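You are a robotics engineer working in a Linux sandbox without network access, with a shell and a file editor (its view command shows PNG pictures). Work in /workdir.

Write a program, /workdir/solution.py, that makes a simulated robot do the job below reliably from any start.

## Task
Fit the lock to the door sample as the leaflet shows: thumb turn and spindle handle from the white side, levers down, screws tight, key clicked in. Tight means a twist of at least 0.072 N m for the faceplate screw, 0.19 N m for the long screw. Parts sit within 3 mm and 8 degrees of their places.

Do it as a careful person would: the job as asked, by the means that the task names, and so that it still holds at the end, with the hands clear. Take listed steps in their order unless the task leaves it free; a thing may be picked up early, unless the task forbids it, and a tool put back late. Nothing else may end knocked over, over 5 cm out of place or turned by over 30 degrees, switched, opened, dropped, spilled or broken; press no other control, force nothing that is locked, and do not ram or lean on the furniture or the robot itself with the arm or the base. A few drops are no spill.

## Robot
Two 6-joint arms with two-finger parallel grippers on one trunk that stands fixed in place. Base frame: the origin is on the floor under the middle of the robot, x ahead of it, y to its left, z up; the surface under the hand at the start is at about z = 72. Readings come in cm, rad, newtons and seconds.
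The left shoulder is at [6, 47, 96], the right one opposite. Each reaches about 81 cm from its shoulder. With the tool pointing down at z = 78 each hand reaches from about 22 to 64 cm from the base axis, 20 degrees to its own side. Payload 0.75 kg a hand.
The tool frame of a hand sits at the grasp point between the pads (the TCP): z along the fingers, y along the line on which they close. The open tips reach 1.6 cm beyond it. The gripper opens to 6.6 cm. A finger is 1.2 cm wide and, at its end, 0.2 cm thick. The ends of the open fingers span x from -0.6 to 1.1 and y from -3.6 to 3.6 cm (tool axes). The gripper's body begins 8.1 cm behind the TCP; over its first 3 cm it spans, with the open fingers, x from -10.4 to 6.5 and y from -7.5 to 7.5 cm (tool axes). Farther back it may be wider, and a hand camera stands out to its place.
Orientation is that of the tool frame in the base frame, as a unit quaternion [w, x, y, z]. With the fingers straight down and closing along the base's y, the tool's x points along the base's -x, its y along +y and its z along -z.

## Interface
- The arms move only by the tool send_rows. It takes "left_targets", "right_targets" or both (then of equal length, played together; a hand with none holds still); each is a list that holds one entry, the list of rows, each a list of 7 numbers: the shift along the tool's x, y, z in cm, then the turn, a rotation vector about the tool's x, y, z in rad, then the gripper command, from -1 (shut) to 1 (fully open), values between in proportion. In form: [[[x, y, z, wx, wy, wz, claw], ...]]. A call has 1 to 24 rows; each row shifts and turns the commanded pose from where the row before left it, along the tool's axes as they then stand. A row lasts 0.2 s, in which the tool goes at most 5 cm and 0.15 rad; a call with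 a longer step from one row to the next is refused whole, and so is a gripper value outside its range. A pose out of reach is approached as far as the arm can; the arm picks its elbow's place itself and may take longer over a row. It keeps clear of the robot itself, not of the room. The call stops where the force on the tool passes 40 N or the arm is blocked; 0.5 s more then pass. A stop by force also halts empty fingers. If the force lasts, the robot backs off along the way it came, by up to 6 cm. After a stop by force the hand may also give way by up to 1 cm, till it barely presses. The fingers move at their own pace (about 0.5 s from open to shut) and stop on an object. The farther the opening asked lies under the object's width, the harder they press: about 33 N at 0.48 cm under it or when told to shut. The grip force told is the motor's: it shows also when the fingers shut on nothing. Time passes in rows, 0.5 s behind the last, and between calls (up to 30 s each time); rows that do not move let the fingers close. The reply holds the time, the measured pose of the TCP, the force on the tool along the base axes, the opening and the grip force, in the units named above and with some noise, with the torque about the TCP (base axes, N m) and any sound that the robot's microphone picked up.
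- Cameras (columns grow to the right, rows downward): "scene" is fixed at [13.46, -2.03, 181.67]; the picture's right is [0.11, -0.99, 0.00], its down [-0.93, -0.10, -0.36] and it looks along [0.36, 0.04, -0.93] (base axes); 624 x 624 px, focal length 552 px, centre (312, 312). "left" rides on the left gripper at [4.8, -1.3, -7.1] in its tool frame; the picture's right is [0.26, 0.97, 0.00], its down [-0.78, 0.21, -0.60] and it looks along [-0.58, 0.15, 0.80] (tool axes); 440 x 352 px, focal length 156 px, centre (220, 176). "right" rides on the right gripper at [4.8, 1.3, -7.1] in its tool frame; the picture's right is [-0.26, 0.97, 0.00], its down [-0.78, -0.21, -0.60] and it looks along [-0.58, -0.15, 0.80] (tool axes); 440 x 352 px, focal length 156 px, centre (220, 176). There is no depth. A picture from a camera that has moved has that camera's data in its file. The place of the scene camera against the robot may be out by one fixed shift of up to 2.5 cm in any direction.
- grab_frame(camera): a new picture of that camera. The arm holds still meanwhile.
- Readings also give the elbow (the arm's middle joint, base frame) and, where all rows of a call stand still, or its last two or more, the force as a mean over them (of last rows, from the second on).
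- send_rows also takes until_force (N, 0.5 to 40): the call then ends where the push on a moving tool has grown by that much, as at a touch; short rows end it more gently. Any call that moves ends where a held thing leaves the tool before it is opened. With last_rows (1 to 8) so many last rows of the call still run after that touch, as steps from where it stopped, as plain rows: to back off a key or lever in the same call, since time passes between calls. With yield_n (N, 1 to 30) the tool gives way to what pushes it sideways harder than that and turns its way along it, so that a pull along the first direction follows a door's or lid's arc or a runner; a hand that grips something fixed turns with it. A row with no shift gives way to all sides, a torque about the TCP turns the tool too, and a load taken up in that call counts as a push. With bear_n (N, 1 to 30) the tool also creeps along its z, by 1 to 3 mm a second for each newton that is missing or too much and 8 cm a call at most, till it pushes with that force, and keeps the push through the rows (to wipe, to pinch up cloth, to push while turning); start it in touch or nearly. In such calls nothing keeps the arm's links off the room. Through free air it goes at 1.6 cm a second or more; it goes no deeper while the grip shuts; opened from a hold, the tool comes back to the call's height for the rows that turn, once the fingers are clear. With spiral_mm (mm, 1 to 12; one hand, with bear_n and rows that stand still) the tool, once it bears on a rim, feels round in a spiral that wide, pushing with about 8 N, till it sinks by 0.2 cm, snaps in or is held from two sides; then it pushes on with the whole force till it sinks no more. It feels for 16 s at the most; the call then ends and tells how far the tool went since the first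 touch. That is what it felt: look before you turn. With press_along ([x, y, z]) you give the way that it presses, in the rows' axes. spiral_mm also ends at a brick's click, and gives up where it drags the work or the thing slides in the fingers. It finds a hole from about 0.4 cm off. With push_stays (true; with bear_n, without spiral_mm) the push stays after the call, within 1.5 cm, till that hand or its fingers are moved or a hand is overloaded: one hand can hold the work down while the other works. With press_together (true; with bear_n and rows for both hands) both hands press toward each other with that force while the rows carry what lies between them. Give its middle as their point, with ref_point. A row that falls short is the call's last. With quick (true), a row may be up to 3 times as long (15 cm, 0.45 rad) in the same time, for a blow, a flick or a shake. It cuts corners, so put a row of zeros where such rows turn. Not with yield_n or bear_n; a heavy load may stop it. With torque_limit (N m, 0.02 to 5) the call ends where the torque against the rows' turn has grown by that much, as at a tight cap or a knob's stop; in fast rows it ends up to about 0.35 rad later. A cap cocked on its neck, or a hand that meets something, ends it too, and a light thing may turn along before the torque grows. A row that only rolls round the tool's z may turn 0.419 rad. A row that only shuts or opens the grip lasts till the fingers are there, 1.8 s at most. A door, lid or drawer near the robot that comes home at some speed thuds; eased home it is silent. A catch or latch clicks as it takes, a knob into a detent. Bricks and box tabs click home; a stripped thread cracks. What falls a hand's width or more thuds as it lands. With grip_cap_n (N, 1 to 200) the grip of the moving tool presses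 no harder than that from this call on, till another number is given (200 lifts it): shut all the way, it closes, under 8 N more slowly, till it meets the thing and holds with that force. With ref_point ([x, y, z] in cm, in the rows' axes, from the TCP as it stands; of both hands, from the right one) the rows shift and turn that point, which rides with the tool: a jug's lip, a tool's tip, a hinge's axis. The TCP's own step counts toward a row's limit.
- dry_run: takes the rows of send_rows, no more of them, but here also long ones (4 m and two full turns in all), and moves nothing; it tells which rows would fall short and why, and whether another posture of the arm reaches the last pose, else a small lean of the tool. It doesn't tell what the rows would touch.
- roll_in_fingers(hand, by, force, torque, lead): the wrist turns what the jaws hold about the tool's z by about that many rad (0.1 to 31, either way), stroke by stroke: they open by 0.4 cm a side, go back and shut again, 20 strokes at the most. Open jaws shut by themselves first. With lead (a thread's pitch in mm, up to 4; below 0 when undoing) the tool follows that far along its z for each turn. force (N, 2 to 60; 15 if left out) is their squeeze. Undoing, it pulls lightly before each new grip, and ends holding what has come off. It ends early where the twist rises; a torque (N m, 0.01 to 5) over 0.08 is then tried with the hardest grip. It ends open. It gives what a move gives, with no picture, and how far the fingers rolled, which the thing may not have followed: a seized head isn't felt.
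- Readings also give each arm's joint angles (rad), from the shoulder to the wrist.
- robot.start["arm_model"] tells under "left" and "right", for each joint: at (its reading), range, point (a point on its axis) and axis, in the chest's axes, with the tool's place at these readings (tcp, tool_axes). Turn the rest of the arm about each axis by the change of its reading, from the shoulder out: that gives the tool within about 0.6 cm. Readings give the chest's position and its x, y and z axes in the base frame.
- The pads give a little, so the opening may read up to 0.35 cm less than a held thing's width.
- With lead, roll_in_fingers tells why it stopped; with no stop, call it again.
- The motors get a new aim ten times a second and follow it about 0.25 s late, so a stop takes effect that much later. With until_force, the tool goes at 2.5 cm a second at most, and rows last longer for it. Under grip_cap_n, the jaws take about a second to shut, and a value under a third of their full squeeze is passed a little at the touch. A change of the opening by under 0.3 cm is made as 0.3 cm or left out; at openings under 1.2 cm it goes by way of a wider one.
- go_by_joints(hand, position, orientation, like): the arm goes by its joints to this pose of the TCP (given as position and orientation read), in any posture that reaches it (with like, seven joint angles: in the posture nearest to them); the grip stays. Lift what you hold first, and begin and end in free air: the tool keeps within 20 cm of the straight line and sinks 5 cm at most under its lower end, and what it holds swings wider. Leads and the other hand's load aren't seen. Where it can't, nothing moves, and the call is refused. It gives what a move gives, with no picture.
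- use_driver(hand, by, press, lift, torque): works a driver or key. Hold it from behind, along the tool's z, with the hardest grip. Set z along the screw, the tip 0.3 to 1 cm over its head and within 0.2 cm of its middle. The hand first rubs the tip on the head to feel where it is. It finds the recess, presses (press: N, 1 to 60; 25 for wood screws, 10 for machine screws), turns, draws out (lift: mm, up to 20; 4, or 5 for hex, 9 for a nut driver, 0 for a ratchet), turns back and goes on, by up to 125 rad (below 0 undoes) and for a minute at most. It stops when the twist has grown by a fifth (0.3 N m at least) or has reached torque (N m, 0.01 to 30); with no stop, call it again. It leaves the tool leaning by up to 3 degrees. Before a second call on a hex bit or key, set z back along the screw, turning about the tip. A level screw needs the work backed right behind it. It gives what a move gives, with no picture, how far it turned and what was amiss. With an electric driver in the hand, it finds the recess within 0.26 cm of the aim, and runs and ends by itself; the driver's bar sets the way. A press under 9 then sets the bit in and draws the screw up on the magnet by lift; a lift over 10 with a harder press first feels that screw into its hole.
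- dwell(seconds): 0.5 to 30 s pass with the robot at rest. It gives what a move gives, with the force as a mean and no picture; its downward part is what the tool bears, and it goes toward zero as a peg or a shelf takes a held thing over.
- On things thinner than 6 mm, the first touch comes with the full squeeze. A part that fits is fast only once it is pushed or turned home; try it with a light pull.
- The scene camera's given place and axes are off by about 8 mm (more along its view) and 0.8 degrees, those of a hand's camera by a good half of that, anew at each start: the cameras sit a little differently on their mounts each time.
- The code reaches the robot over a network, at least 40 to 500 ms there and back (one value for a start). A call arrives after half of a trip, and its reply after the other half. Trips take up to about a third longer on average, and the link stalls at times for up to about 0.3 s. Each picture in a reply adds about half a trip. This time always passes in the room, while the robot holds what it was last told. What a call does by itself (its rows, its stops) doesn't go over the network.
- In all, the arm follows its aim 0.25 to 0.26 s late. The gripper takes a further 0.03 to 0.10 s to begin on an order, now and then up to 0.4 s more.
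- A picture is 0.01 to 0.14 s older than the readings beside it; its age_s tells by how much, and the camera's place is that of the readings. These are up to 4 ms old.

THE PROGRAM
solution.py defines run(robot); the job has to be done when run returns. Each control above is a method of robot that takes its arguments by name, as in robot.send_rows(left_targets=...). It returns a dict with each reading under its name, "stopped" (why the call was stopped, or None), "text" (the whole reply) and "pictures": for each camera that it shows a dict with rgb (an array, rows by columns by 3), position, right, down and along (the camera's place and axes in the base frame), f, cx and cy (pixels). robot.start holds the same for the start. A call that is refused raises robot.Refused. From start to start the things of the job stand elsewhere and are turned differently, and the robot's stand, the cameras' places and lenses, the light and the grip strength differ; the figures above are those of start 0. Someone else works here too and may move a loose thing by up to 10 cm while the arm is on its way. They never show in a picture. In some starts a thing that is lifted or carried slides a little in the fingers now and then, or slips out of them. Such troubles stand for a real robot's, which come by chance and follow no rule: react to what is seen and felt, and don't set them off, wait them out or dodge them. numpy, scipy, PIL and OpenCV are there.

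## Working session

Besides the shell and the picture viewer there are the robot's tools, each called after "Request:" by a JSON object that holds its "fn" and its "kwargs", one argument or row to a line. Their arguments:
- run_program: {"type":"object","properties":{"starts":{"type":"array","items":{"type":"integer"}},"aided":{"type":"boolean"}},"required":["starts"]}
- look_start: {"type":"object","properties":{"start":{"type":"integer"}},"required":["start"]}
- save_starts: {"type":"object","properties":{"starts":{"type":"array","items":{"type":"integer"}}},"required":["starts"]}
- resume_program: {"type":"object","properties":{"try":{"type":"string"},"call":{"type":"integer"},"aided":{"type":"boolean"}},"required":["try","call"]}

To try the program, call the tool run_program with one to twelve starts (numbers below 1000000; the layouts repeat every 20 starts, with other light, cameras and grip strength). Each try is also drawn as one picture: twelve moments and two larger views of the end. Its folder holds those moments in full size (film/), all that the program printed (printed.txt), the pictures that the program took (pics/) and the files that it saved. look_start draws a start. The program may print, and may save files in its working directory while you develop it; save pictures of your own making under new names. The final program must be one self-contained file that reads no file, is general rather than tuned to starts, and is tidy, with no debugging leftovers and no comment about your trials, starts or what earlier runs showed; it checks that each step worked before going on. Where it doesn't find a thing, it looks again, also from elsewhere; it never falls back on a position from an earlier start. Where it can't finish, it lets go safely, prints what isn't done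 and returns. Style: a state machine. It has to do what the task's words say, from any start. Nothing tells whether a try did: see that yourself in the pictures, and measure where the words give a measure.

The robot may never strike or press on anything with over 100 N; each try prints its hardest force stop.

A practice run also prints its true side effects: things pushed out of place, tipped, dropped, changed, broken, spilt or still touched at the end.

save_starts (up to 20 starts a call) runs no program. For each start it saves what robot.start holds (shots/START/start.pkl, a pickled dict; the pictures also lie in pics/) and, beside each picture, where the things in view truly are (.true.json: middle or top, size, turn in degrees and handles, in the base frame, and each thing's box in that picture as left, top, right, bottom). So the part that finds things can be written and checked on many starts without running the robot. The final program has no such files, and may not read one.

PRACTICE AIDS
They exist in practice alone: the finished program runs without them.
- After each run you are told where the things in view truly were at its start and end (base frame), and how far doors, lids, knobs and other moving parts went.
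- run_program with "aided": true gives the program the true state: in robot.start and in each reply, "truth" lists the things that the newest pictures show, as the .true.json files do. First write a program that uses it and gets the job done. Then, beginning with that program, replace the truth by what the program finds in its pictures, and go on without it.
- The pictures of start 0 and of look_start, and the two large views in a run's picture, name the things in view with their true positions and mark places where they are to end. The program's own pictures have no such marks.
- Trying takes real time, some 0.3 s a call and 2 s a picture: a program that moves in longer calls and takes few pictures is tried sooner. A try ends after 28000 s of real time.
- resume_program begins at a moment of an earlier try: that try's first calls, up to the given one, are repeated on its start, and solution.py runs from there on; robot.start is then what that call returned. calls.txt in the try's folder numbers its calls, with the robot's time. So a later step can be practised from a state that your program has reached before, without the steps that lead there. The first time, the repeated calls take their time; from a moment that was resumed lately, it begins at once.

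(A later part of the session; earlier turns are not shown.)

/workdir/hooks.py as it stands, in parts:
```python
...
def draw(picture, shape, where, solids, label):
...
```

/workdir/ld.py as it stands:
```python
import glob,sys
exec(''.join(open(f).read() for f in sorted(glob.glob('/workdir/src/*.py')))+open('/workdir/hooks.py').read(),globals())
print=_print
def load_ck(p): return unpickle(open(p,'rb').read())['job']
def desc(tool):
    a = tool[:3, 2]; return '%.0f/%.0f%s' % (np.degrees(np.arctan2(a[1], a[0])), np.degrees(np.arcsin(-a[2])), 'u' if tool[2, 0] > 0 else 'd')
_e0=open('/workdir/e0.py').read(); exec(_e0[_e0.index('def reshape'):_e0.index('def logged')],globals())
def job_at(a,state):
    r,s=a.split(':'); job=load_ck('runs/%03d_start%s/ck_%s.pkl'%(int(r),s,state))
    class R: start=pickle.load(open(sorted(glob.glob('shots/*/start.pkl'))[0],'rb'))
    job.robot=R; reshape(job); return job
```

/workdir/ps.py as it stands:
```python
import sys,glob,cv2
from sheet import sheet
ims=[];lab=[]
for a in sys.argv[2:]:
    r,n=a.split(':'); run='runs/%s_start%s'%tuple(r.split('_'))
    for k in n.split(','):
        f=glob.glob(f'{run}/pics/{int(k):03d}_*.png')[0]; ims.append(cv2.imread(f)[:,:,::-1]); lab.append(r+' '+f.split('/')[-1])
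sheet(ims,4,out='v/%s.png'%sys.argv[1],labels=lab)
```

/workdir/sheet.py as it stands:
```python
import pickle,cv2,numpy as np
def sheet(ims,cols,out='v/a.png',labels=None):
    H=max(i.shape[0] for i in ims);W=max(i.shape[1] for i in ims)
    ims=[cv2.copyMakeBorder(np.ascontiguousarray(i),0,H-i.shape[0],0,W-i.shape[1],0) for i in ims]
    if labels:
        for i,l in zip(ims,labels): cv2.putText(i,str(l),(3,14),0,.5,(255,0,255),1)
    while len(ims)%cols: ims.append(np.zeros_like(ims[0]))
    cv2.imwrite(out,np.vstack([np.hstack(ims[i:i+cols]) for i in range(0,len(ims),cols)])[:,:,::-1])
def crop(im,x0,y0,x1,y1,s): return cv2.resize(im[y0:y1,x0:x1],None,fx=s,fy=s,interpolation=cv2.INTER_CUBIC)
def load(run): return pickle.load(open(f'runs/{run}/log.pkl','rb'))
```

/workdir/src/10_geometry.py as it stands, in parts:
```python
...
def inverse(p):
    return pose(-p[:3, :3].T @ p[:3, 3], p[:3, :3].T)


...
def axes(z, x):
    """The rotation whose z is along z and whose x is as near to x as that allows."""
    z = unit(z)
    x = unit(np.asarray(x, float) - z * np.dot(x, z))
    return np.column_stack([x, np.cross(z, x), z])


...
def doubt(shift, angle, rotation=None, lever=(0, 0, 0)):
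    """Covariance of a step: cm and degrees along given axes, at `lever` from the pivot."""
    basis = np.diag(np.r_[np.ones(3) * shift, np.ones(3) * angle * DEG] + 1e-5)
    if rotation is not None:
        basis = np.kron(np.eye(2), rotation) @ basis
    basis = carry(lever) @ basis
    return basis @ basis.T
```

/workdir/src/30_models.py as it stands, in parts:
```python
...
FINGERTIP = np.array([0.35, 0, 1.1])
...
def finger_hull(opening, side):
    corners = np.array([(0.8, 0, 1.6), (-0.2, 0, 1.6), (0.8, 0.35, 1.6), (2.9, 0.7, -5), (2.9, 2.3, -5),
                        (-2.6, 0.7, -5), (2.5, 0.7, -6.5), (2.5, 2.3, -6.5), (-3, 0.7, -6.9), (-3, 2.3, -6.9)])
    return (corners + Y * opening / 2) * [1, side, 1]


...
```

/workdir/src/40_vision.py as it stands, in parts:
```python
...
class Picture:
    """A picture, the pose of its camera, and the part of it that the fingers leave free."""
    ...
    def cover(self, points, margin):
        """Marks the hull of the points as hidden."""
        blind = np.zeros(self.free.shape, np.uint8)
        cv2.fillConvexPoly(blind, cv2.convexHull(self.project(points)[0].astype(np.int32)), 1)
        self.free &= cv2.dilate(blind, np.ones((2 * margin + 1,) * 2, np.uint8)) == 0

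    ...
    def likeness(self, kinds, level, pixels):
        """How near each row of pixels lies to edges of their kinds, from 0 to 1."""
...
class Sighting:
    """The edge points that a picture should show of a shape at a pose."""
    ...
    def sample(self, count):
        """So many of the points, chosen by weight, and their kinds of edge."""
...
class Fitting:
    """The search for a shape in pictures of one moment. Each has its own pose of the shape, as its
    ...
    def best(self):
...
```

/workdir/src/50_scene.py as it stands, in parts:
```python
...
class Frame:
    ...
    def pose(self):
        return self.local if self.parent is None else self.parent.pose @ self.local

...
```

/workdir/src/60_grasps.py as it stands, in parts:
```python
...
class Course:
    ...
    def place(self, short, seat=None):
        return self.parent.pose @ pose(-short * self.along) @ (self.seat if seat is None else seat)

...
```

```bash
cd /workdir; cat src/20_shape.py; sed -n 55,111p src/10_geometry.py; cat runs/148_start520/pics/557_right.json
```

```text
# ----------------------------------------------------------------------------
# Shapes: the edges that a camera sees of a thing, and the solids that hide them.
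# ----------------------------------------------------------------------------

# What changes across an edge, from inside to outside, in (light, red - blue, red - green).
ANY, DARK, GREY, WARM, RED, BRIGHT = range(6)
CUES = np.array([[0, 0, 0], [1, 0, 0], [0, 1, 0], [0, -1, 0], [0, 0, -1], [-1, 0, 0]], np.float32)
COLOURS = ["wood", "grey", "yellow", "red", "green"]


class Shape:
    STEP = 0.2
    LEAST = 0.5     # the share of its edges that a picture must show

    def __init__(self):
        self.marks = np.zeros((0, 18))   # point, tangent, two face normals, outward, cue, weight, length
        self.rods = np.zeros((0, 17))    # centre, tangent, two face normals, radius, taper, cue, weight, length
        self.spots = np.zeros((0, 4))    # point, colour
        self.solids = []                 # (pose, half sizes, is it round about its z)

    def mark(self, points, tangents, faces, outward, cue, weight, length):
        rows = np.zeros((len(points), 18))
        for i, part in enumerate((points, tangents, faces[0], faces[1], outward)):
            rows[:, 3 * i:3 * i + 3] = part
        rows[:, 15:] = cue, weight, length
        self.marks = np.vstack([self.marks, rows])

    def spaced(self, a, b):
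        a, b = np.array(a, float), np.array(b, float)
        length = np.linalg.norm(b - a)
        count = max(2, int(length / self.STEP + 0.3))
        return a + (np.arange(count)[:, None] + 0.5) / count * (b - a), unit(b - a), length / count

    def tint(self, colour, a, b, count):
        """A row of spots by whose colour the shape is found."""
        index = COLOURS.index(colour)
        self.spots = np.vstack([self.spots, np.linspace([*a, index], [*b, index], count)])

    def edge(self, a, b, face, other, cue=ANY, weight=1.0):
        """A straight edge between two faces."""
        points, tangent, length = self.spaced(a, b)
        self.mark(points, tangent, (face, other), unit(np.add(face, other)), cue, weight, length)

    def border(self, a, b, face, outward, cue=ANY, weight=1.0):
        """A straight border of a patch or hole that lies in a face."""
        points, tangent, length = self.spaced(a, b)
        self.mark(points, tangent, (face, face), outward, cue, weight, length)

    def outline(self, corners, face, cue=ANY, weight=1.0, closed=True):
        corners = np.array(corners, float)
        for a, b in list(zip(corners, np.roll(corners, -1, 0)))[:None if closed else -1]:
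            outward = unit(np.cross(b - a, face))
            self.border(a, b, face, outward * np.sign(outward @ (a - corners.mean(0))), cue, weight)

    def ring(self, centre, face, radius, cue=DARK, weight=1.0, rim=False, arc=np.pi):
        """A round hole in a face or, with rim, the rim of a round end; arc counts from x."""
        frame = axes(face, X if abs(face[0]) < 0.9 else Y)
        count = max(12, int(2 * arc * radius / self.STEP * 1.5))
        angles = ((np.arange(count) + 0.5) / count * 2 - 1) * arc
        outward = np.outer(np.cos(angles), frame[:, 0]) + np.outer(np.sin(angles), frame[:, 1])
        self.mark(np.add(centre, radius * outward), np.cross(face, outward),
                  (face, outward if rim else face), unit(outward + face) if rim else outward,
                  cue, weight, 2 * arc * radius / count)

    def box(self, low, high):
        low, high = np.minimum(low, high), np.maximum(low, high)
        self.solids.append((pose((low + high) / 2), (high - low) / 2, False))

    def block(self, low, high, cue=ANY, weight=1.0, without=(), rounding=0.0):
        """A box with its edges, but for those of the faces whose normals are in `without`."""
        low, high = np.minimum(low, high), np.maximum(low, high)
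        self.box(low + 0.3 * rounding, high - 0.3 * rounding)
        low, high = low + rounding, high - rounding
        for along in range(3):
            i, j = (along + 1) % 3, (along + 2) % 3
            for si, sj in ((-1, -1), (-1, 1), (1, -1), (1, 1)):
                faces = si * np.eye(3)[i], sj * np.eye(3)[j]
                if any(face @ normal > 0.5 for face in faces for normal in without):
                    continue
                a = np.where(faces[0] + faces[1] > 0, high, low)
                b = np.where(np.eye(3)[along] > 0, high, a)
                if rounding:
                    self.rod(a, b, rounding, cue, weight, faces)
                else:
                    self.edge(a, b, *faces, cue, weight)

    def rod(self, a, b, radius, cue=ANY, weight=1.0, faces=None, taper=0.0):
        """A round bar or cone, or a rounded edge between two faces; its outline depends on the view."""
        points, tangent, length = self.spaced(a, b)
        rows = np.zeros((len(points), 17))
        rows[:, :3], rows[:, 3:6], rows[:, 13:] = points, tangent, (taper, cue, weight, length)
        rows[:, 12] = radius + taper * (points - a) @ tangent
        rows[:, 6:12] = np.ravel(faces) if faces else 0
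        self.rods = np.vstack([self.rods, rows])
        if not faces:
            frame = axes(tangent, X if abs(tangent[0]) < 0.9 else Y)
            half = np.array([radius, radius, length * len(points) / 2])
            self.solids.append((pose(points.mean(0), frame), half, True))

    def joined(self, other, where):
        """This shape together with another that sits at a pose in it."""
        result, marks, rods = Shape(), other.marks.copy(), other.rods.copy()
        for rows, vectors in ((marks, 5), (rods, 4)):
            for i in range(vectors):
                rows[:, 3 * i:3 * i + 3] = rows[:, 3 * i:3 * i + 3] @ where[:3, :3].T
            rows[:, :3] += where[:3, 3]
        result.marks, result.rods = np.vstack([self.marks, marks]), np.vstack([self.rods, rods])
        result.solids, result.spots = self.solids + other.solids_at(where), self.spots
        return result

    def solids_at(self, where):
        return [(where @ frame, half, is_round) for frame, half, is_round in self.solids]

    def balls(self, where):
        """Small balls (x, y, z, radius) along the edges."""
        marks = np.column_stack([self.marks[:, :3], np.full(len(self.marks), 0.1)])
        rows = np.vstack([marks, self.rods[:, [0, 1, 2, 12]]])
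        rows = rows[np.argsort(-np.linalg.norm(rows[:, :3] - rows[:, :3].mean(0), axis=1))]
        rows = rows[np.unique(np.round(rows[:, :3] / 2.2), axis=0, return_index=True)[1]]
        return np.column_stack([place(where, rows[:, :3]), rows[:, 3]])

    def edges_from(self, eye):
        """Rows of point, tangent, outward, cue, weight, length; and which of them face the eye."""
        m, r = self.marks, self.rods
        view = unit(eye - m[:, :3])
        one, two = (view * m[:, 6:9]).sum(1), (view * m[:, 9:12]).sum(1)
        level = (m[:, 6:9] == m[:, 9:12]).all(1)
        crease = ~level & (np.minimum(one, two) > 0.05)
        rows = [np.column_stack([m[:, :6], m[:, 12:15], np.where(crease, ANY, m[:, 15]),
                                 m[:, 16] * np.where(crease, 0.4, 1.0), m[:, 17]])]
        facing = [np.maximum(one, two) > np.where(level, 0.2, 0.03)]
        across = eye - r[:, :3]
        across -= r[:, 3:6] * (across * r[:, 3:6]).sum(1, keepdims=True)
        lean = np.minimum(r[:, 12:13] / (np.linalg.norm(across, axis=1, keepdims=True) + 1e-9), 1.0)
        for side in (-1, 1):
            outward = lean * unit(across) + side * np.sqrt(1 - lean ** 2) * np.cross(r[:, 3:6], unit(across))
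            points, tangents = r[:, :3] + r[:, 12:13] * outward, r[:, 3:6] + r[:, 13:14] * outward
            rows.append(np.column_stack([points, tangents, outward, r[:, 14:]]))
            within = np.minimum((outward * r[:, 6:9]).sum(1), (outward * r[:, 9:12]).sum(1)) >= 0
            facing.append(within & (lean[:, 0] < 0.8))
        return np.vstack(rows), np.concatenate(facing)


def hidden(eye, points, solids, inset=0.02):
    """Which of the points lie behind one of the solids."""
    result = np.zeros(len(points), bool)
    for frame, half, is_round in solids:
        half = half[:, None] - inset
        start = frame[:3, :3].T @ (eye - frame[:3, 3])[:, None]
        ray = frame[:3, :3].T @ (points - eye).T + 1e-12
        middle, length = -start / ray, half / np.abs(ray)
        enter, leave = (middle - length).max(0), (middle + length).min(0)
        if is_round:
            a, b = (ray[:2] ** 2).sum(0), (ray[:2] * start[:2]).sum(0)
            root = np.sqrt(np.maximum(b * b - a * ((start[:2] ** 2).sum() - half[0] ** 2), 0))
            enter, leave = np.maximum(enter, (-b - root) / a), np.minimum(leave, (root - b) / a)
        result |= np.maximum(enter, 0) < np.minimum(leave, 1)
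    return result


def in_front(eye, points, solids, margin):
    """Those of the solids that come within a margin of hiding one of the points."""
    return [solid for solid in solids if hidden(eye, points, [solid], -margin).any()]
def inverse(p):
    return pose(-p[:3, :3].T @ p[:3, 3], p[:3, :3].T)


def place(p, points):
    """Points carried by a pose, or by each of an array of poses."""
    shift = p[:3, 3] if p.ndim == 2 else p[..., None, :3, 3]
    return np.asarray(points, float) @ np.swapaxes(p[..., :3, :3], -1, -2) + shift


def axes(z, x):
    """The rotation whose z is along z and whose x is as near to x as that allows."""
    z = unit(z)
    x = unit(np.asarray(x, float) - z * np.dot(x, z))
    return np.column_stack([x, np.cross(z, x), z])


def nudged(p, step):
    """The pose shifted by step[:3] and turned about its own origin by step[3:]."""
    return pose(p[:3, 3] + step[:3], turn(step[3:]) @ p[:3, :3])


def shifted(p, shift):
    return pose(p[:3, 3] + shift, p[:3, :3])


def difference(a, b):
    """The step that takes pose b to pose a."""
    return np.r_[a[:3, 3] - b[:3, 3], turn_vector(a[:3, :3] @ b[:3, :3].T)]


def between(a, b, share):
    return nudged(a, share * difference(b, a))


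def heading(p):
    return np.arctan2(p[1, 0], p[0, 0])


def cross_matrix(v):
    return np.array([[0, -v[2], v[1]], [v[2], 0, -v[0]], [-v[1], v[0], 0]])


def carry(lever):
    """Maps a step at one point of a body to the step at the point `lever` away."""
    result = np.eye(6)
    result[:3, 3:] = -cross_matrix(lever)
    return result


def doubt(shift, angle, rotation=None, lever=(0, 0, 0)):
    """Covariance of a step: cm and degrees along given axes, at `lever` from the pivot."""
    basis = np.diag(np.r_[np.ones(3) * shift, np.ones(3) * angle * DEG] + 1e-5)
    if rotation is not None:
        basis = np.kron(np.eye(2), rotation) @ basis
    basis = carry(lever) @ basis
    return basis @ basis.T
{"position": [36.93, -15.82, 105.68], "right": [0.8447, -0.4195, -0.3325], "down": [-0.5352, -0.6644, -0.5217], "along": [-0.0021, 0.6187, -0.7857], "f": 156.0, "cx": 220.0, "cy": 176.0, "age_s": 0.046}
```

```bash
cd /workdir; cat > t_520.py <<'E'
from ld import *
import json
from sheet import sheet
job=job_at('149:520','SPINDLE'); part=job.spindle
def pic(n,arm,opening):
    f=glob.glob('runs/148_start520/pics/%d_*.png'%n)[0]; d=json.load(open(f[:-3]+'json')); d['rgb']=cv2.imread(f)[:,:,::-1]
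    cam=pose(d['position'],axes(d['along'],d['right'])); p=Picture(d,cam); tool=cam@inverse(arm.camera.local)
    for s in(-1,1): p.cover(place(tool,finger_hull(opening,s)),2)
    return p,tool
ims=[]
G=part.grasps[np.abs(place(part.grasps['pose'],FINGERTIP[None])[:,0,2]+8.5)<1]
print(len(G))
for n in (546,557,565,580):
    p,tool=pic(n,job.right,1.6); res=[]
    for g in G:
        w=tool@inverse(g['pose']); S=Sighting(p,part.shape,w)
        if S.weights.sum()<40: continue
        ch,k=S.sample(100); res.append((p.likeness(k,0,S.pixels[ch]),w))
    res.sort(key=lambda r:-r[0]); fits=[]
    for _,w in res[:25]:
        F=Fitting([p],[[]],part.shape,w,doubt(.4,7,lever=w[:3,3]-tool[:3,3])).best(); fits.append((F.support*min(1,F.extent/100),F))
    fits.sort(key=lambda r:-r[0])
    for s,F in fits[:3]:
        h=inverse(F.poses[0])@tool
        print(n,'%.2f/%.0f'%(F.support,F.extent),'tip in handle',place(h,FINGERTIP),'z',h[:3,2],'y',h[:3,1],'| down in handle',-F.poses[0][2,:3],'tool at',tool[:3,3])
    ims.append(draw(p,part.shape,fits[0][1].poses[0],[],str(n)))
sheet(ims,4,out='v/a.png')
E
python3 t_520.py
```

```text
398
546 0.87/101 tip in handle [ 0.63  4.78 -8.35] z [ 0.97  0.26 -0.02] y [ 0.26 -0.97  0.01] | down in handle [ 0.4   0.68 -0.61] tool at [41.3  -0.55 99.46]
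546 0.87/100 tip in handle [ 0.65  4.61 -8.36] z [ 1.   -0.   -0.02] y [-0.   -1.    0.01] | down in handle [ 0.56  0.56 -0.61] tool at [41.3  -0.55 99.46]
546 0.87/100 tip in handle [ 0.04  5.3  -8.36] z [ 0.    1.   -0.02] y [ 1.   -0.    0.01] | down in handle [-0.56  0.56 -0.61] tool at [41.3  -0.55 99.46]
557 0.82/101 tip in handle [-0.67  5.79 -7.52] z [-0.07 -0.67  0.74] y [-0.99  0.14  0.03] | down in handle [-0.24 -0.89 -0.39] tool at [ 36.64 -11.07  99.07]
557 0.82/121 tip in handle [-0.08  4.48 -7.76] z [-0.02 -0.8   0.59] y [-1.    0.05  0.04] | down in handle [-0.16 -0.81 -0.56] tool at [ 36.64 -11.07  99.07]
557 0.81/118 tip in handle [-0.08  4.47 -7.76] z [-0.02 -0.8   0.6 ] y [-1.    0.05  0.04] | down in handle [-0.16 -0.81 -0.56] tool at [ 36.64 -11.07  99.07]
565 0.83/112 tip in handle [-0.09  4.37 -7.77] z [-0.02 -0.72  0.69] y [-1.    0.06  0.03] | down in handle [-0.16 -0.88 -0.46] tool at [ 36.59 -11.02  99.07]
565 0.83/112 tip in handle [-0.09  4.35 -7.77] z [-0.02 -0.72  0.7 ] y [-1.    0.06  0.03] | down in handle [-0.16 -0.88 -0.45] tool at [ 36.59 -11.02  99.07]
565 0.81/116 tip in handle [-0.16  4.39 -7.78] z [-0.22 -0.69  0.69] y [-0.94  0.33  0.03] | down in handle [-0.39 -0.8  -0.46] tool at [ 36.59 -11.02  99.07]
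580 0.64/91 tip in handle [-0.18  5.4  -8.96] z [-0.09 -0.56  0.83] y [-1.    0.04 -0.08] | down in handle [ 0.15 -0.9  -0.41] tool at [42.91 -3.24 98.01]
580 0.62/91 tip in handle [-0.17  5.53 -8.73] z [-0.09 -0.69  0.72] y [-1.    0.04 -0.08] | down in handle [ 0.16 -0.82 -0.56] tool at [42.91 -3.24 98.01]
580 0.61/91 tip in handle [-0.02  5.43 -9.01] z [-0.2  -0.49  0.85] y [-0.96  0.27 -0.08] | down in handle [-0.07 -0.93 -0.37] tool at [42.91 -3.24 98.01]
```

View /workdir/v/a.png

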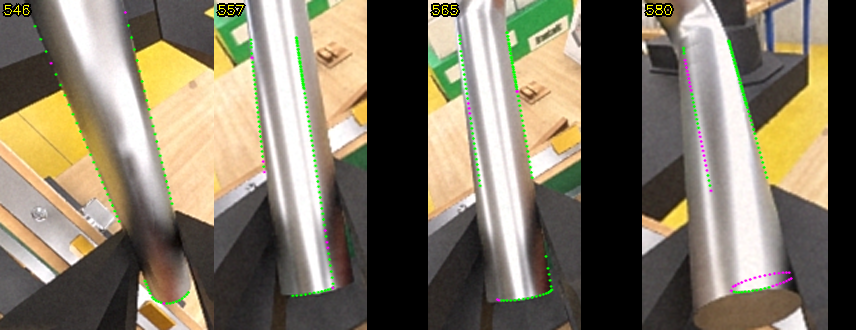

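```bash
cd /workdir; python3 ps.py a 148_520:602,604,606,608,610,614,616,619,621,623,627,635; cat e5.py e6.py e7.py | head -120
```

```text
def develop(job):
    DEV['stop'] = 'CYLINDER'; DEV['fitlog'] = True
    job.block.reset(None, pose((61.7, -34.6, 72), turn(Z * 31 * DEG)), lying(np.eye(4), .6, 3))
PLANS = [('near screw', 'cylinder'), ('long screw', 'key'), ('driver', 'key'), ('lock', 'cylinder'), ('far screw', 'key')]
def develop(job):
    TILT = job.robot.start['clock'] > 325
    DEV['stop'] = 'DRIVE_FAR'
    r = np.random.default_rng(int(abs(job.left.lens['rgb']).sum()) % 100000)
    todo = list(job.__dict__.setdefault('todo', PLANS[r.integers(len(PLANS))])); job.todo = todo; brief('drops', todo)
    pick = Job.pick
    def g(self, part, arm, merits, lift):
        pick(self, part, arm, merits, lift)
        if part.name not in todo or not lift: return
        todo.remove(part.name); hand = part.bearer; b = part.shape.balls(part.pose); down = (72 - (b[:, 2] - b[:, 3]).min()) * Z
        for d in np.linspace(4, 14, 300):
            s = d * turn(Z * r.uniform(0, 6.3)) @ X
            if gaps(b[:, :3] + s + down, b[:, 3], self.scene.solids([part])) < 2.5 or b[:, 0].mean() + s[0] < 45 or abs(b[:, 1].mean() + s[1]) > abs(b[:, 1].mean()) + 2: continue
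            q = hand.nearest(nudged(hand.tool.pose, np.r_[s + TILT * ('screw' in part.name) * 5 * Z, TILT * ('screw' in part.name) * r.normal(size=3) * .3]), hand.joints)
            if leeway(q) > .05 and hand.clearance(q) > 1 and hand.span(b[:, :3].mean(0) + s) < hand.span(b[:, :3].mean(0)) + 1: break
        hand.travel(q, pace=3); hand.grip(hand.opening + 2.5); hand.grip(0); brief('c%d dropped' % DEV['calls'], part.name, part.pose[:3, 3].round(1))
        raise Trouble('the held thing left the tool')
    Job.pick = g
def develop(job):
    DEV['stop'] = 'SET_FAR'; DEV['first'] = 'SET_NEAR'; s = job.screws[0]; s.known = False
    if s.pose[0, 3] > 70: s.local = pose((46, -28, 75))
```

View /workdir/v/a.png

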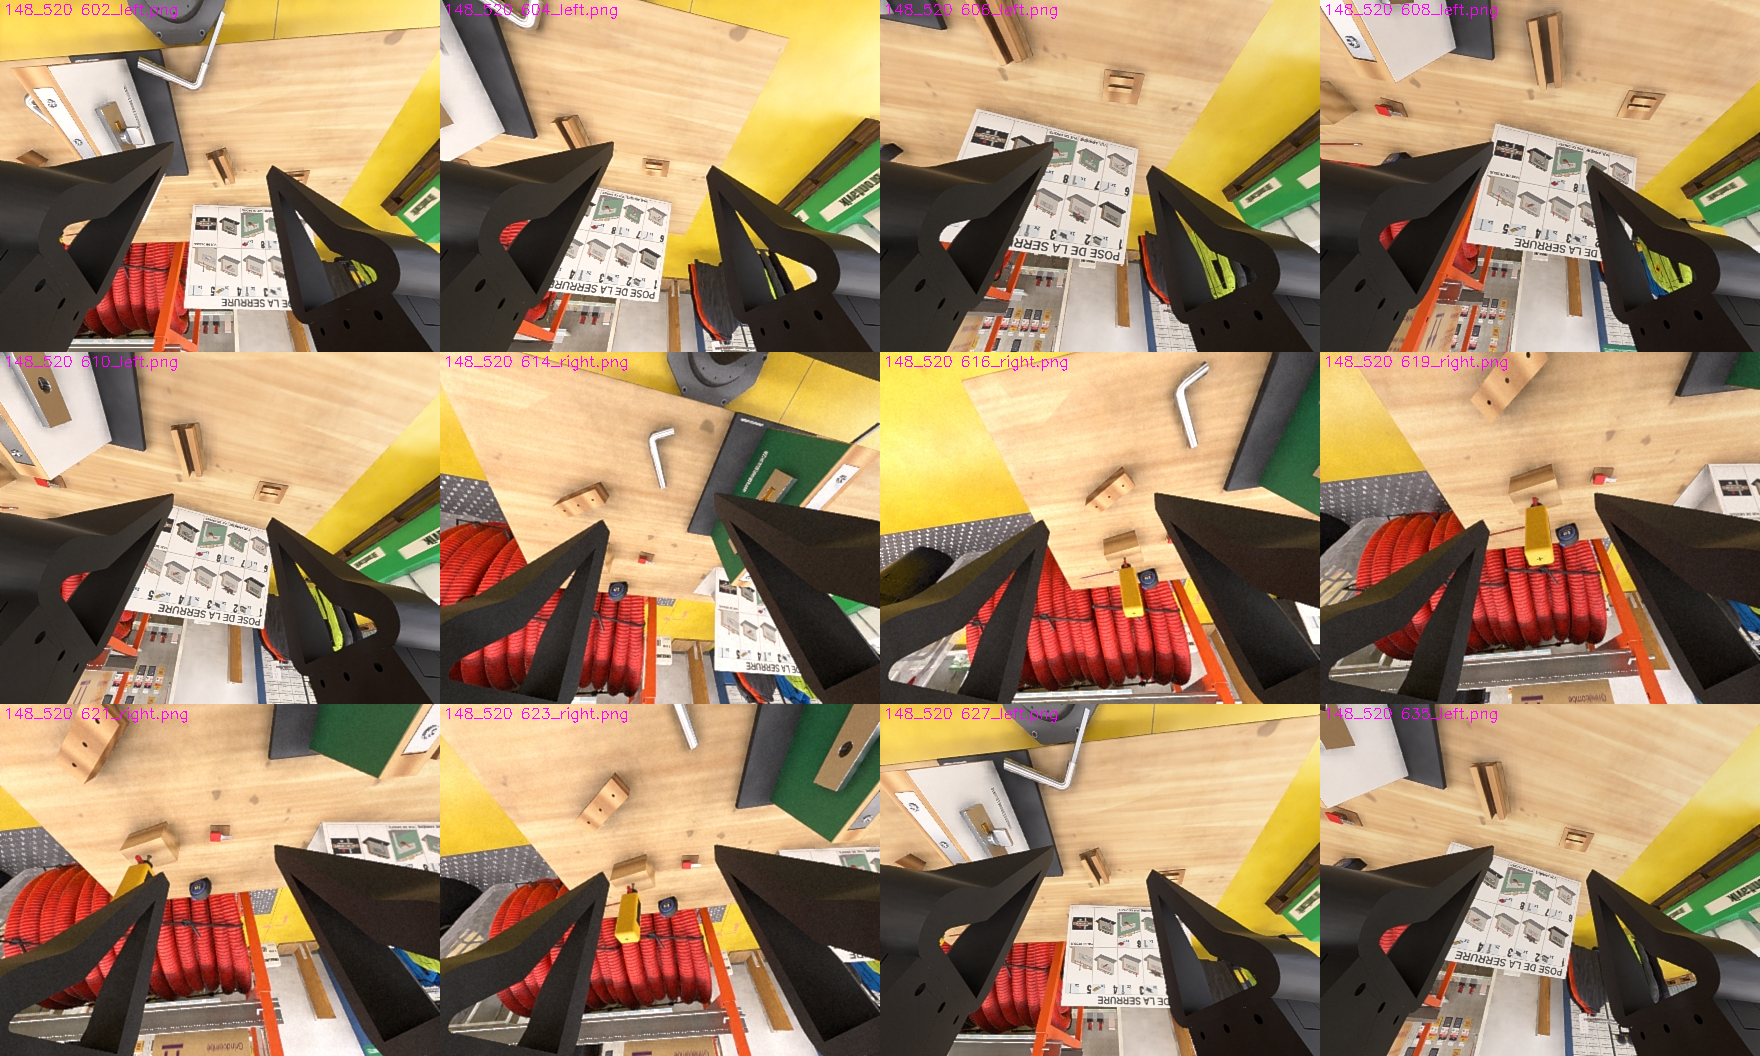

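```bash
cd /workdir; cat ed.py; cat src/55_kinematics.py | sed -n 55,88p; cat src/78_fitting.py; for d in runs/131_start306 runs/145_start410 runs/145_start411 runs/109_*; do echo $d $(ls $d/pics/*.png 2>/dev/null| wc -l) $(ls $d/ck_* | wc -l); done
```

```text
def sub(f,a,b,n=1):
    f=f if '.' in f else __import__('glob').glob('/workdir/src/%s*'%f)[0]
    s=open(f).read(); assert s.count(a)>=1,(f,a); open(f,'w').write(s.replace(a,b) if n==0 else s.replace(a,b,n))
def cut(f,a,b,new):
    f=f if '.' in f else __import__('glob').glob('/workdir/src/%s*'%f)[0]
    s=open(f).read(); i=s.index(a); j=len(s) if b is None else s.index(b,i+1); open(f,'w').write(s[:i]+new+s[j:])
    return np.array([np.stack([sense * waist, shoulder, elbow,
                               sense * np.arctan2(way * wrist[..., 1, 0], -way * wrist[..., 2, 0]),
                               way * np.arccos(np.clip(wrist[..., 0, 0], -1, 1)),
                               sense * np.arctan2(way * wrist[..., 0, 1], way * wrist[..., 0, 2])], -1)
                     for way in (1, -1)])


def leeway(joints):
    """How far the joints are from their nearest limit; below zero beyond it or out of reach."""
    return np.nan_to_num(np.minimum(joints - LOWEST, HIGHEST - joints).min(-1), nan=-1.0)


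def ease(joints):
    """A merit for postures that are far from the limits, the straight wrist and a twisted forearm."""
    return (8 * np.minimum(leeway(joints), 0.35) + 4 * np.minimum(np.abs(joints[..., 4]), 0.4)
            - 0.15 * np.abs(joints[..., 3]) - 0.1 * np.abs(joints[..., 5]))


def gaps(centres, radii, solids):
    """The least gap between sets of balls and the solids."""
    sets = centres.reshape(-1, *centres.shape[-2:]).astype(np.float32)
    result = np.full(len(sets), np.inf)
    if solids:
        frames = np.array([solid[0] for solid in solids], np.float32)
        halves = np.array([solid[1] for solid in solids], np.float32).T[..., None]
        across = frames[:, :3, :3].transpose(2, 0, 1)
        middles = (across * frames[:, :3, 3]).sum(2, keepdims=True)
        count = 1500 // sets.shape[1] + 1
        for first in range(0, len(sets), count):
            batch = sets[first:first + count]
            beyond = np.abs(across @ batch.reshape(-1, 3).T - middles) - halves
            distance = np.sqrt((np.maximum(beyond, 0) ** 2).sum(0)) + np.minimum(beyond.max(0), 0)
            result[first:first + count] = (distance.min(0).reshape(batch.shape[:2]) - radii).min(1)
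    return result.reshape(centres.shape[:-2])


# ----------------------------------------------------------------------------
# Putting a part into its hole.
# ----------------------------------------------------------------------------

SIDE_PUSH = 9.5     # for a harder one the aim would lead the soft waist so far that the arm counts as blocked


class Inserting(Handling):
    def oversee(self, course, distance):
        """Has the free arm watch the part and its hole, if it can, across the view of the hand that bears it."""
        eye, way = course.part.bearer.other, course.way
        balls = course.part.shape.balls(course.place(course.entry + 1))[:, :3]
        hole = place(course.place(course.entry), course.tip)
        across = unit(np.cross(way, hole - eye.other.camera.pose[:3, 3]))
        across *= np.sign(across @ (hole - eye.shoulder[:3, 3]))
        direction = across + 0.5 * way if way[2] < -0.5 else (0.8, 0.3 * way[1], -0.5)
        near = balls[np.linalg.norm(balls - hole, axis=1) < 0.8 * distance]
        points = np.vstack([near[::len(near) // 8 + 1], hole + np.outer((-2, 0, 0, 2), X)])
        tools = [course.tool(course.entry / 2), course.tool(0), course.tool(0) @ pose(-STANDOFF * Z)]
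        try:
            self.watch(eye, points, direction, distance, [eye.other.nearest(tool, eye.other.joints) for tool in tools])
        except Trouble:
            return []
        return [eye]

    def glance(self, course, eyes):
        """The hand that bears the part, and those that watch, see how it stands to the door."""
        marks = [self.door] * (course.parent.parent is self.door) + [course.parent]
        if self.lock.parent is self.door and course.way[2] < -0.5 and self.door in marks:
            marks.insert(1, self.lock)
        self.check_hold(course.part.bearer, eyes, marks)

    def creep(self, course, eyes, beyond, aside=(0, 0)):
        """Takes aim from 1 cm off and goes on slowly, one way, as if the tip went in by so much. On a level
        way the soft waist lets a tip that touches slide forward, so the aim lies on the hole's near side."""
        arm, slip = course.part.bearer, 0.18 * (abs(course.way[2]) < 0.5)
        aside = np.subtract(aside, (slip, 0))
        if course.short < course.entry + 0.3:
            arm.lean(course.tool(course.entry + 0.3, aside), -course.way)
        arm.line(course.tool(course.entry + 1, aside))
        self.glance(course, eyes)
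        for short in (0.6, 0.25):
            arm.follow(arm.track([course.tool(course.entry + short, aside)]))
        arm.follow(arm.track([course.tool(course.entry - beyond - slip, aside)]), pace=0.06, free=False)

    def enter(self, course, eyes, beyond):
        """Creeps up to the hole, time and again, until the tip goes in. Where a good aim fails, it aims aside."""
        aims = [(0, 0), (0, 0), (0, 0.07), (0, -0.07), (0.07, 0), (-0.07, 0), (0, 0.14), (0, -0.14)]
        self.glance(course, eyes)
        for attempt in range(12):
            if course.short < course.entry - beyond:
                return
            self.creep(course, eyes, beyond, aims[0])
            if attempt > 1 and course.short > course.entry - 0.55 * beyond and course.part not in self.screws:
                self.stir(course, 0.25, 1.5)
            if course.short < course.entry - 0.55 * beyond:
                return
            if np.linalg.norm(course.miss()[:2] - aims[0]) < 0.09:
                aims.append(aims.pop(0))
            course.part.loosen(0.05 * course.part.play)
        raise Trouble(f"the {course.part.name} does not go in")

    def stir(self, course, radius, force):
        """Leans the part on what stops it, leads it twice round its way and rocks it about that."""
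        arm, tools = course.part.bearer, []
        axis, tool = pose(place(course.part.pose, course.tip), course.frame), course.tool(course.short)
        for share in np.linspace(0, 1, 25)[1:]:
            size, angle = radius * np.sin(np.pi * share) ** 0.5, 4 * np.pi * share
            step = pose((size * np.cos(angle), size * np.sin(angle), 0.15), turn(Z * size * 0.2 * np.sin(1.5 * angle)))
            tools.append(axis @ step @ inverse(axis) @ tool)
        arm.target = arm.joints
        arm.follow(arm.track(tools), pace=0.6, force=force * course.way, free=False)

    def bear(self, course, stride, force):
        """Aims the part a stride further and pushes on it; a hand that backs the work pushes back."""
        arm = course.part.bearer
        if arm.other.backing is not None:
            arm.other.lean(arm.other.backing, -course.way, -min(force + 1, SIDE_PUSH + 0.5) * course.way)
        miss = difference(course.tool(course.short), arm.tool.pose)
        miss[:3] -= course.way * (miss[:3] @ course.way)
        miss /= max(1, 2.5 * np.linalg.norm(miss[:3]), 25 * np.linalg.norm(miss[3:]))
        course.trim = 0.75 * course.trim + 0.6 * miss
        arm.lean(nudged(course.tool(course.short - stride), course.trim), course.way, force * course.way)

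    def slide(self, course, near, limit=5.0, longest=0.8):
        """Slides a part that has gone in on to within `near` of its seat, and stirs it where it sticks."""
        stride, force, patience = 0.3, 0.5, 3.0
        while course.short > near and patience > 0:
            before, most = course.short, limit * (0.6 if patience == 3 else 1)
            self.bear(course, stride, force)
            gain = before - course.short
            if gain < 0.08 and force >= most:
                force *= 0.7
                self.stir(course, 0.3 - 0.05 * patience, force)
                patience -= 0.2 if before - course.short > 0.1 else 1
            force = np.clip(force + np.clip(1.5 - 2 * gain / stride, -1, 1.5), 0, most)
            stride = np.clip(1.3 * gain + 0.1, 0.1, min(longest, course.short + 0.2))
        return course.short <= near

    def press(self, course, forces):
        """Pushes on a part by one force after the other, until it clicks or strays; tells whether it clicked."""
        clicks = self.scene.clicks
        for force in forces:
            self.bear(course, 0.1, force)
            if self.scene.clicks > clicks or course.astray > 0.3 + 0.02 * force:
                break
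        return self.scene.clicks > clicks

    def squeeze(self, course):
        """Both hands press a part and its mate together, firmly, and harder until it has snapped in. They then
        open at the same time, still pushing lightly, as a hand that held on could lever the two apart."""
        arm, still = course.part.bearer, [[0, 0, 0, 0, 0, 0, -1]] * 5
        ways = {arm.other: -course.way, arm: course.way}
        for force in np.linspace(0, min(hand.utmost(way) for hand, way in ways.items()), 7)[1:]:
            for hand, way in ways.items():
                hand.lean(hand.tool.pose, way, force * way)
        for force in range(13, 28, 2):
            is_over = self.scene.snapped and force > 15 or course.astray > 1
            if is_over or not self.send_both(still, still, bear_n=force, press_together=True):
                break
        is_home = course.is_home()
        openings = {hand: is_home * (hand.opening + 2) for hand in ways}
        for _ in range(2):
            if self.send_both(*(hand.fading_rows(ways[hand], openings[hand]) for hand in self.scene.arms)):
                break
        self.rest_both()
        return is_home

    def send_both(self, left, right, **options):
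        """Plays rows for both hands; tells whether they ran to their end."""
        stopped = self.left.call(self.robot.send_rows, left_targets=[left], right_targets=[right], **options)["stopped"]
        if stopped:
            self.rest_both()
        return not stopped

    def rest_both(self):
        for arm in self.scene.arms:
            arm.rest()

    @staticmethod
    def ease_off(course):
        """Takes the push off. The joints are led nowhere, and a backing hand goes on leaning on the door,
        lest the hands pull the part out again."""
        arm = course.part.bearer
        if arm.other.backing is None:
            arm.relax()
        else:
            arm.other.relax(-SIDE_PUSH / 2 * course.way)
            arm.rest()

    def send_home(self, course, eyes, limit, near):
        """Slides and presses a part on by a force up to a limit, or squeezes it in; tells whether it is home."""
        arm, is_close = course.part.bearer, self.slide(course, 0.45, limit)
        if course.snaps and arm.other.backing is not None and course.short < 0.8:
            if self.squeeze(course):
                return True
        else:
            self.press(course, np.linspace(0, limit, 5)[1:] if is_close else ())
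            self.ease_off(course)
        self.door.loosen(lying(self.door.pose, 0.2, 0.7))
        self.see([arm, *eyes], self.door, course.parent, course.part)
        return course.is_home(near)

    def draw_bit(self, course):
        """Pulls lightly and turns back by degrees, as the twist that is left clamps the bit in the recess."""
        arm, seated, short = self.driver.bearer, self.driver.pose, course.short
        for angle in np.arange(0, 18, 1.5):
            arm.lean(nudged(seated, np.r_[0.8 * Z, angle * DEG * Z]) @ inverse(self.driver.local), Z)
            if course.short > short + 0.45:
                break
        arm.line(shifted(arm.tool.pose, 4 * Z), free=False)

    def draw_out(self, course):
        """Takes a part back from its hole, if a light pull does it."""
        arm = course.part.bearer
        if course.astray < 2 and -2 < course.short < course.entry + 0.5:
            if course.parent in self.screws:
                self.draw_bit(course)
            else:
                arm.haul(shifted(arm.tool.pose, (course.short - course.hover) * course.way), 6)
                arm.relax()
runs/131_start306 200 18
runs/145_start410 229 21
runs/145_start411 207 21
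runs/109_start143 83 7
runs/109_start145 91 7
runs/109_start149 73 6
runs/109_start150 68 5
runs/109_start153 86 6
runs/109_start155 260 21
runs/109_start159 250 21
```

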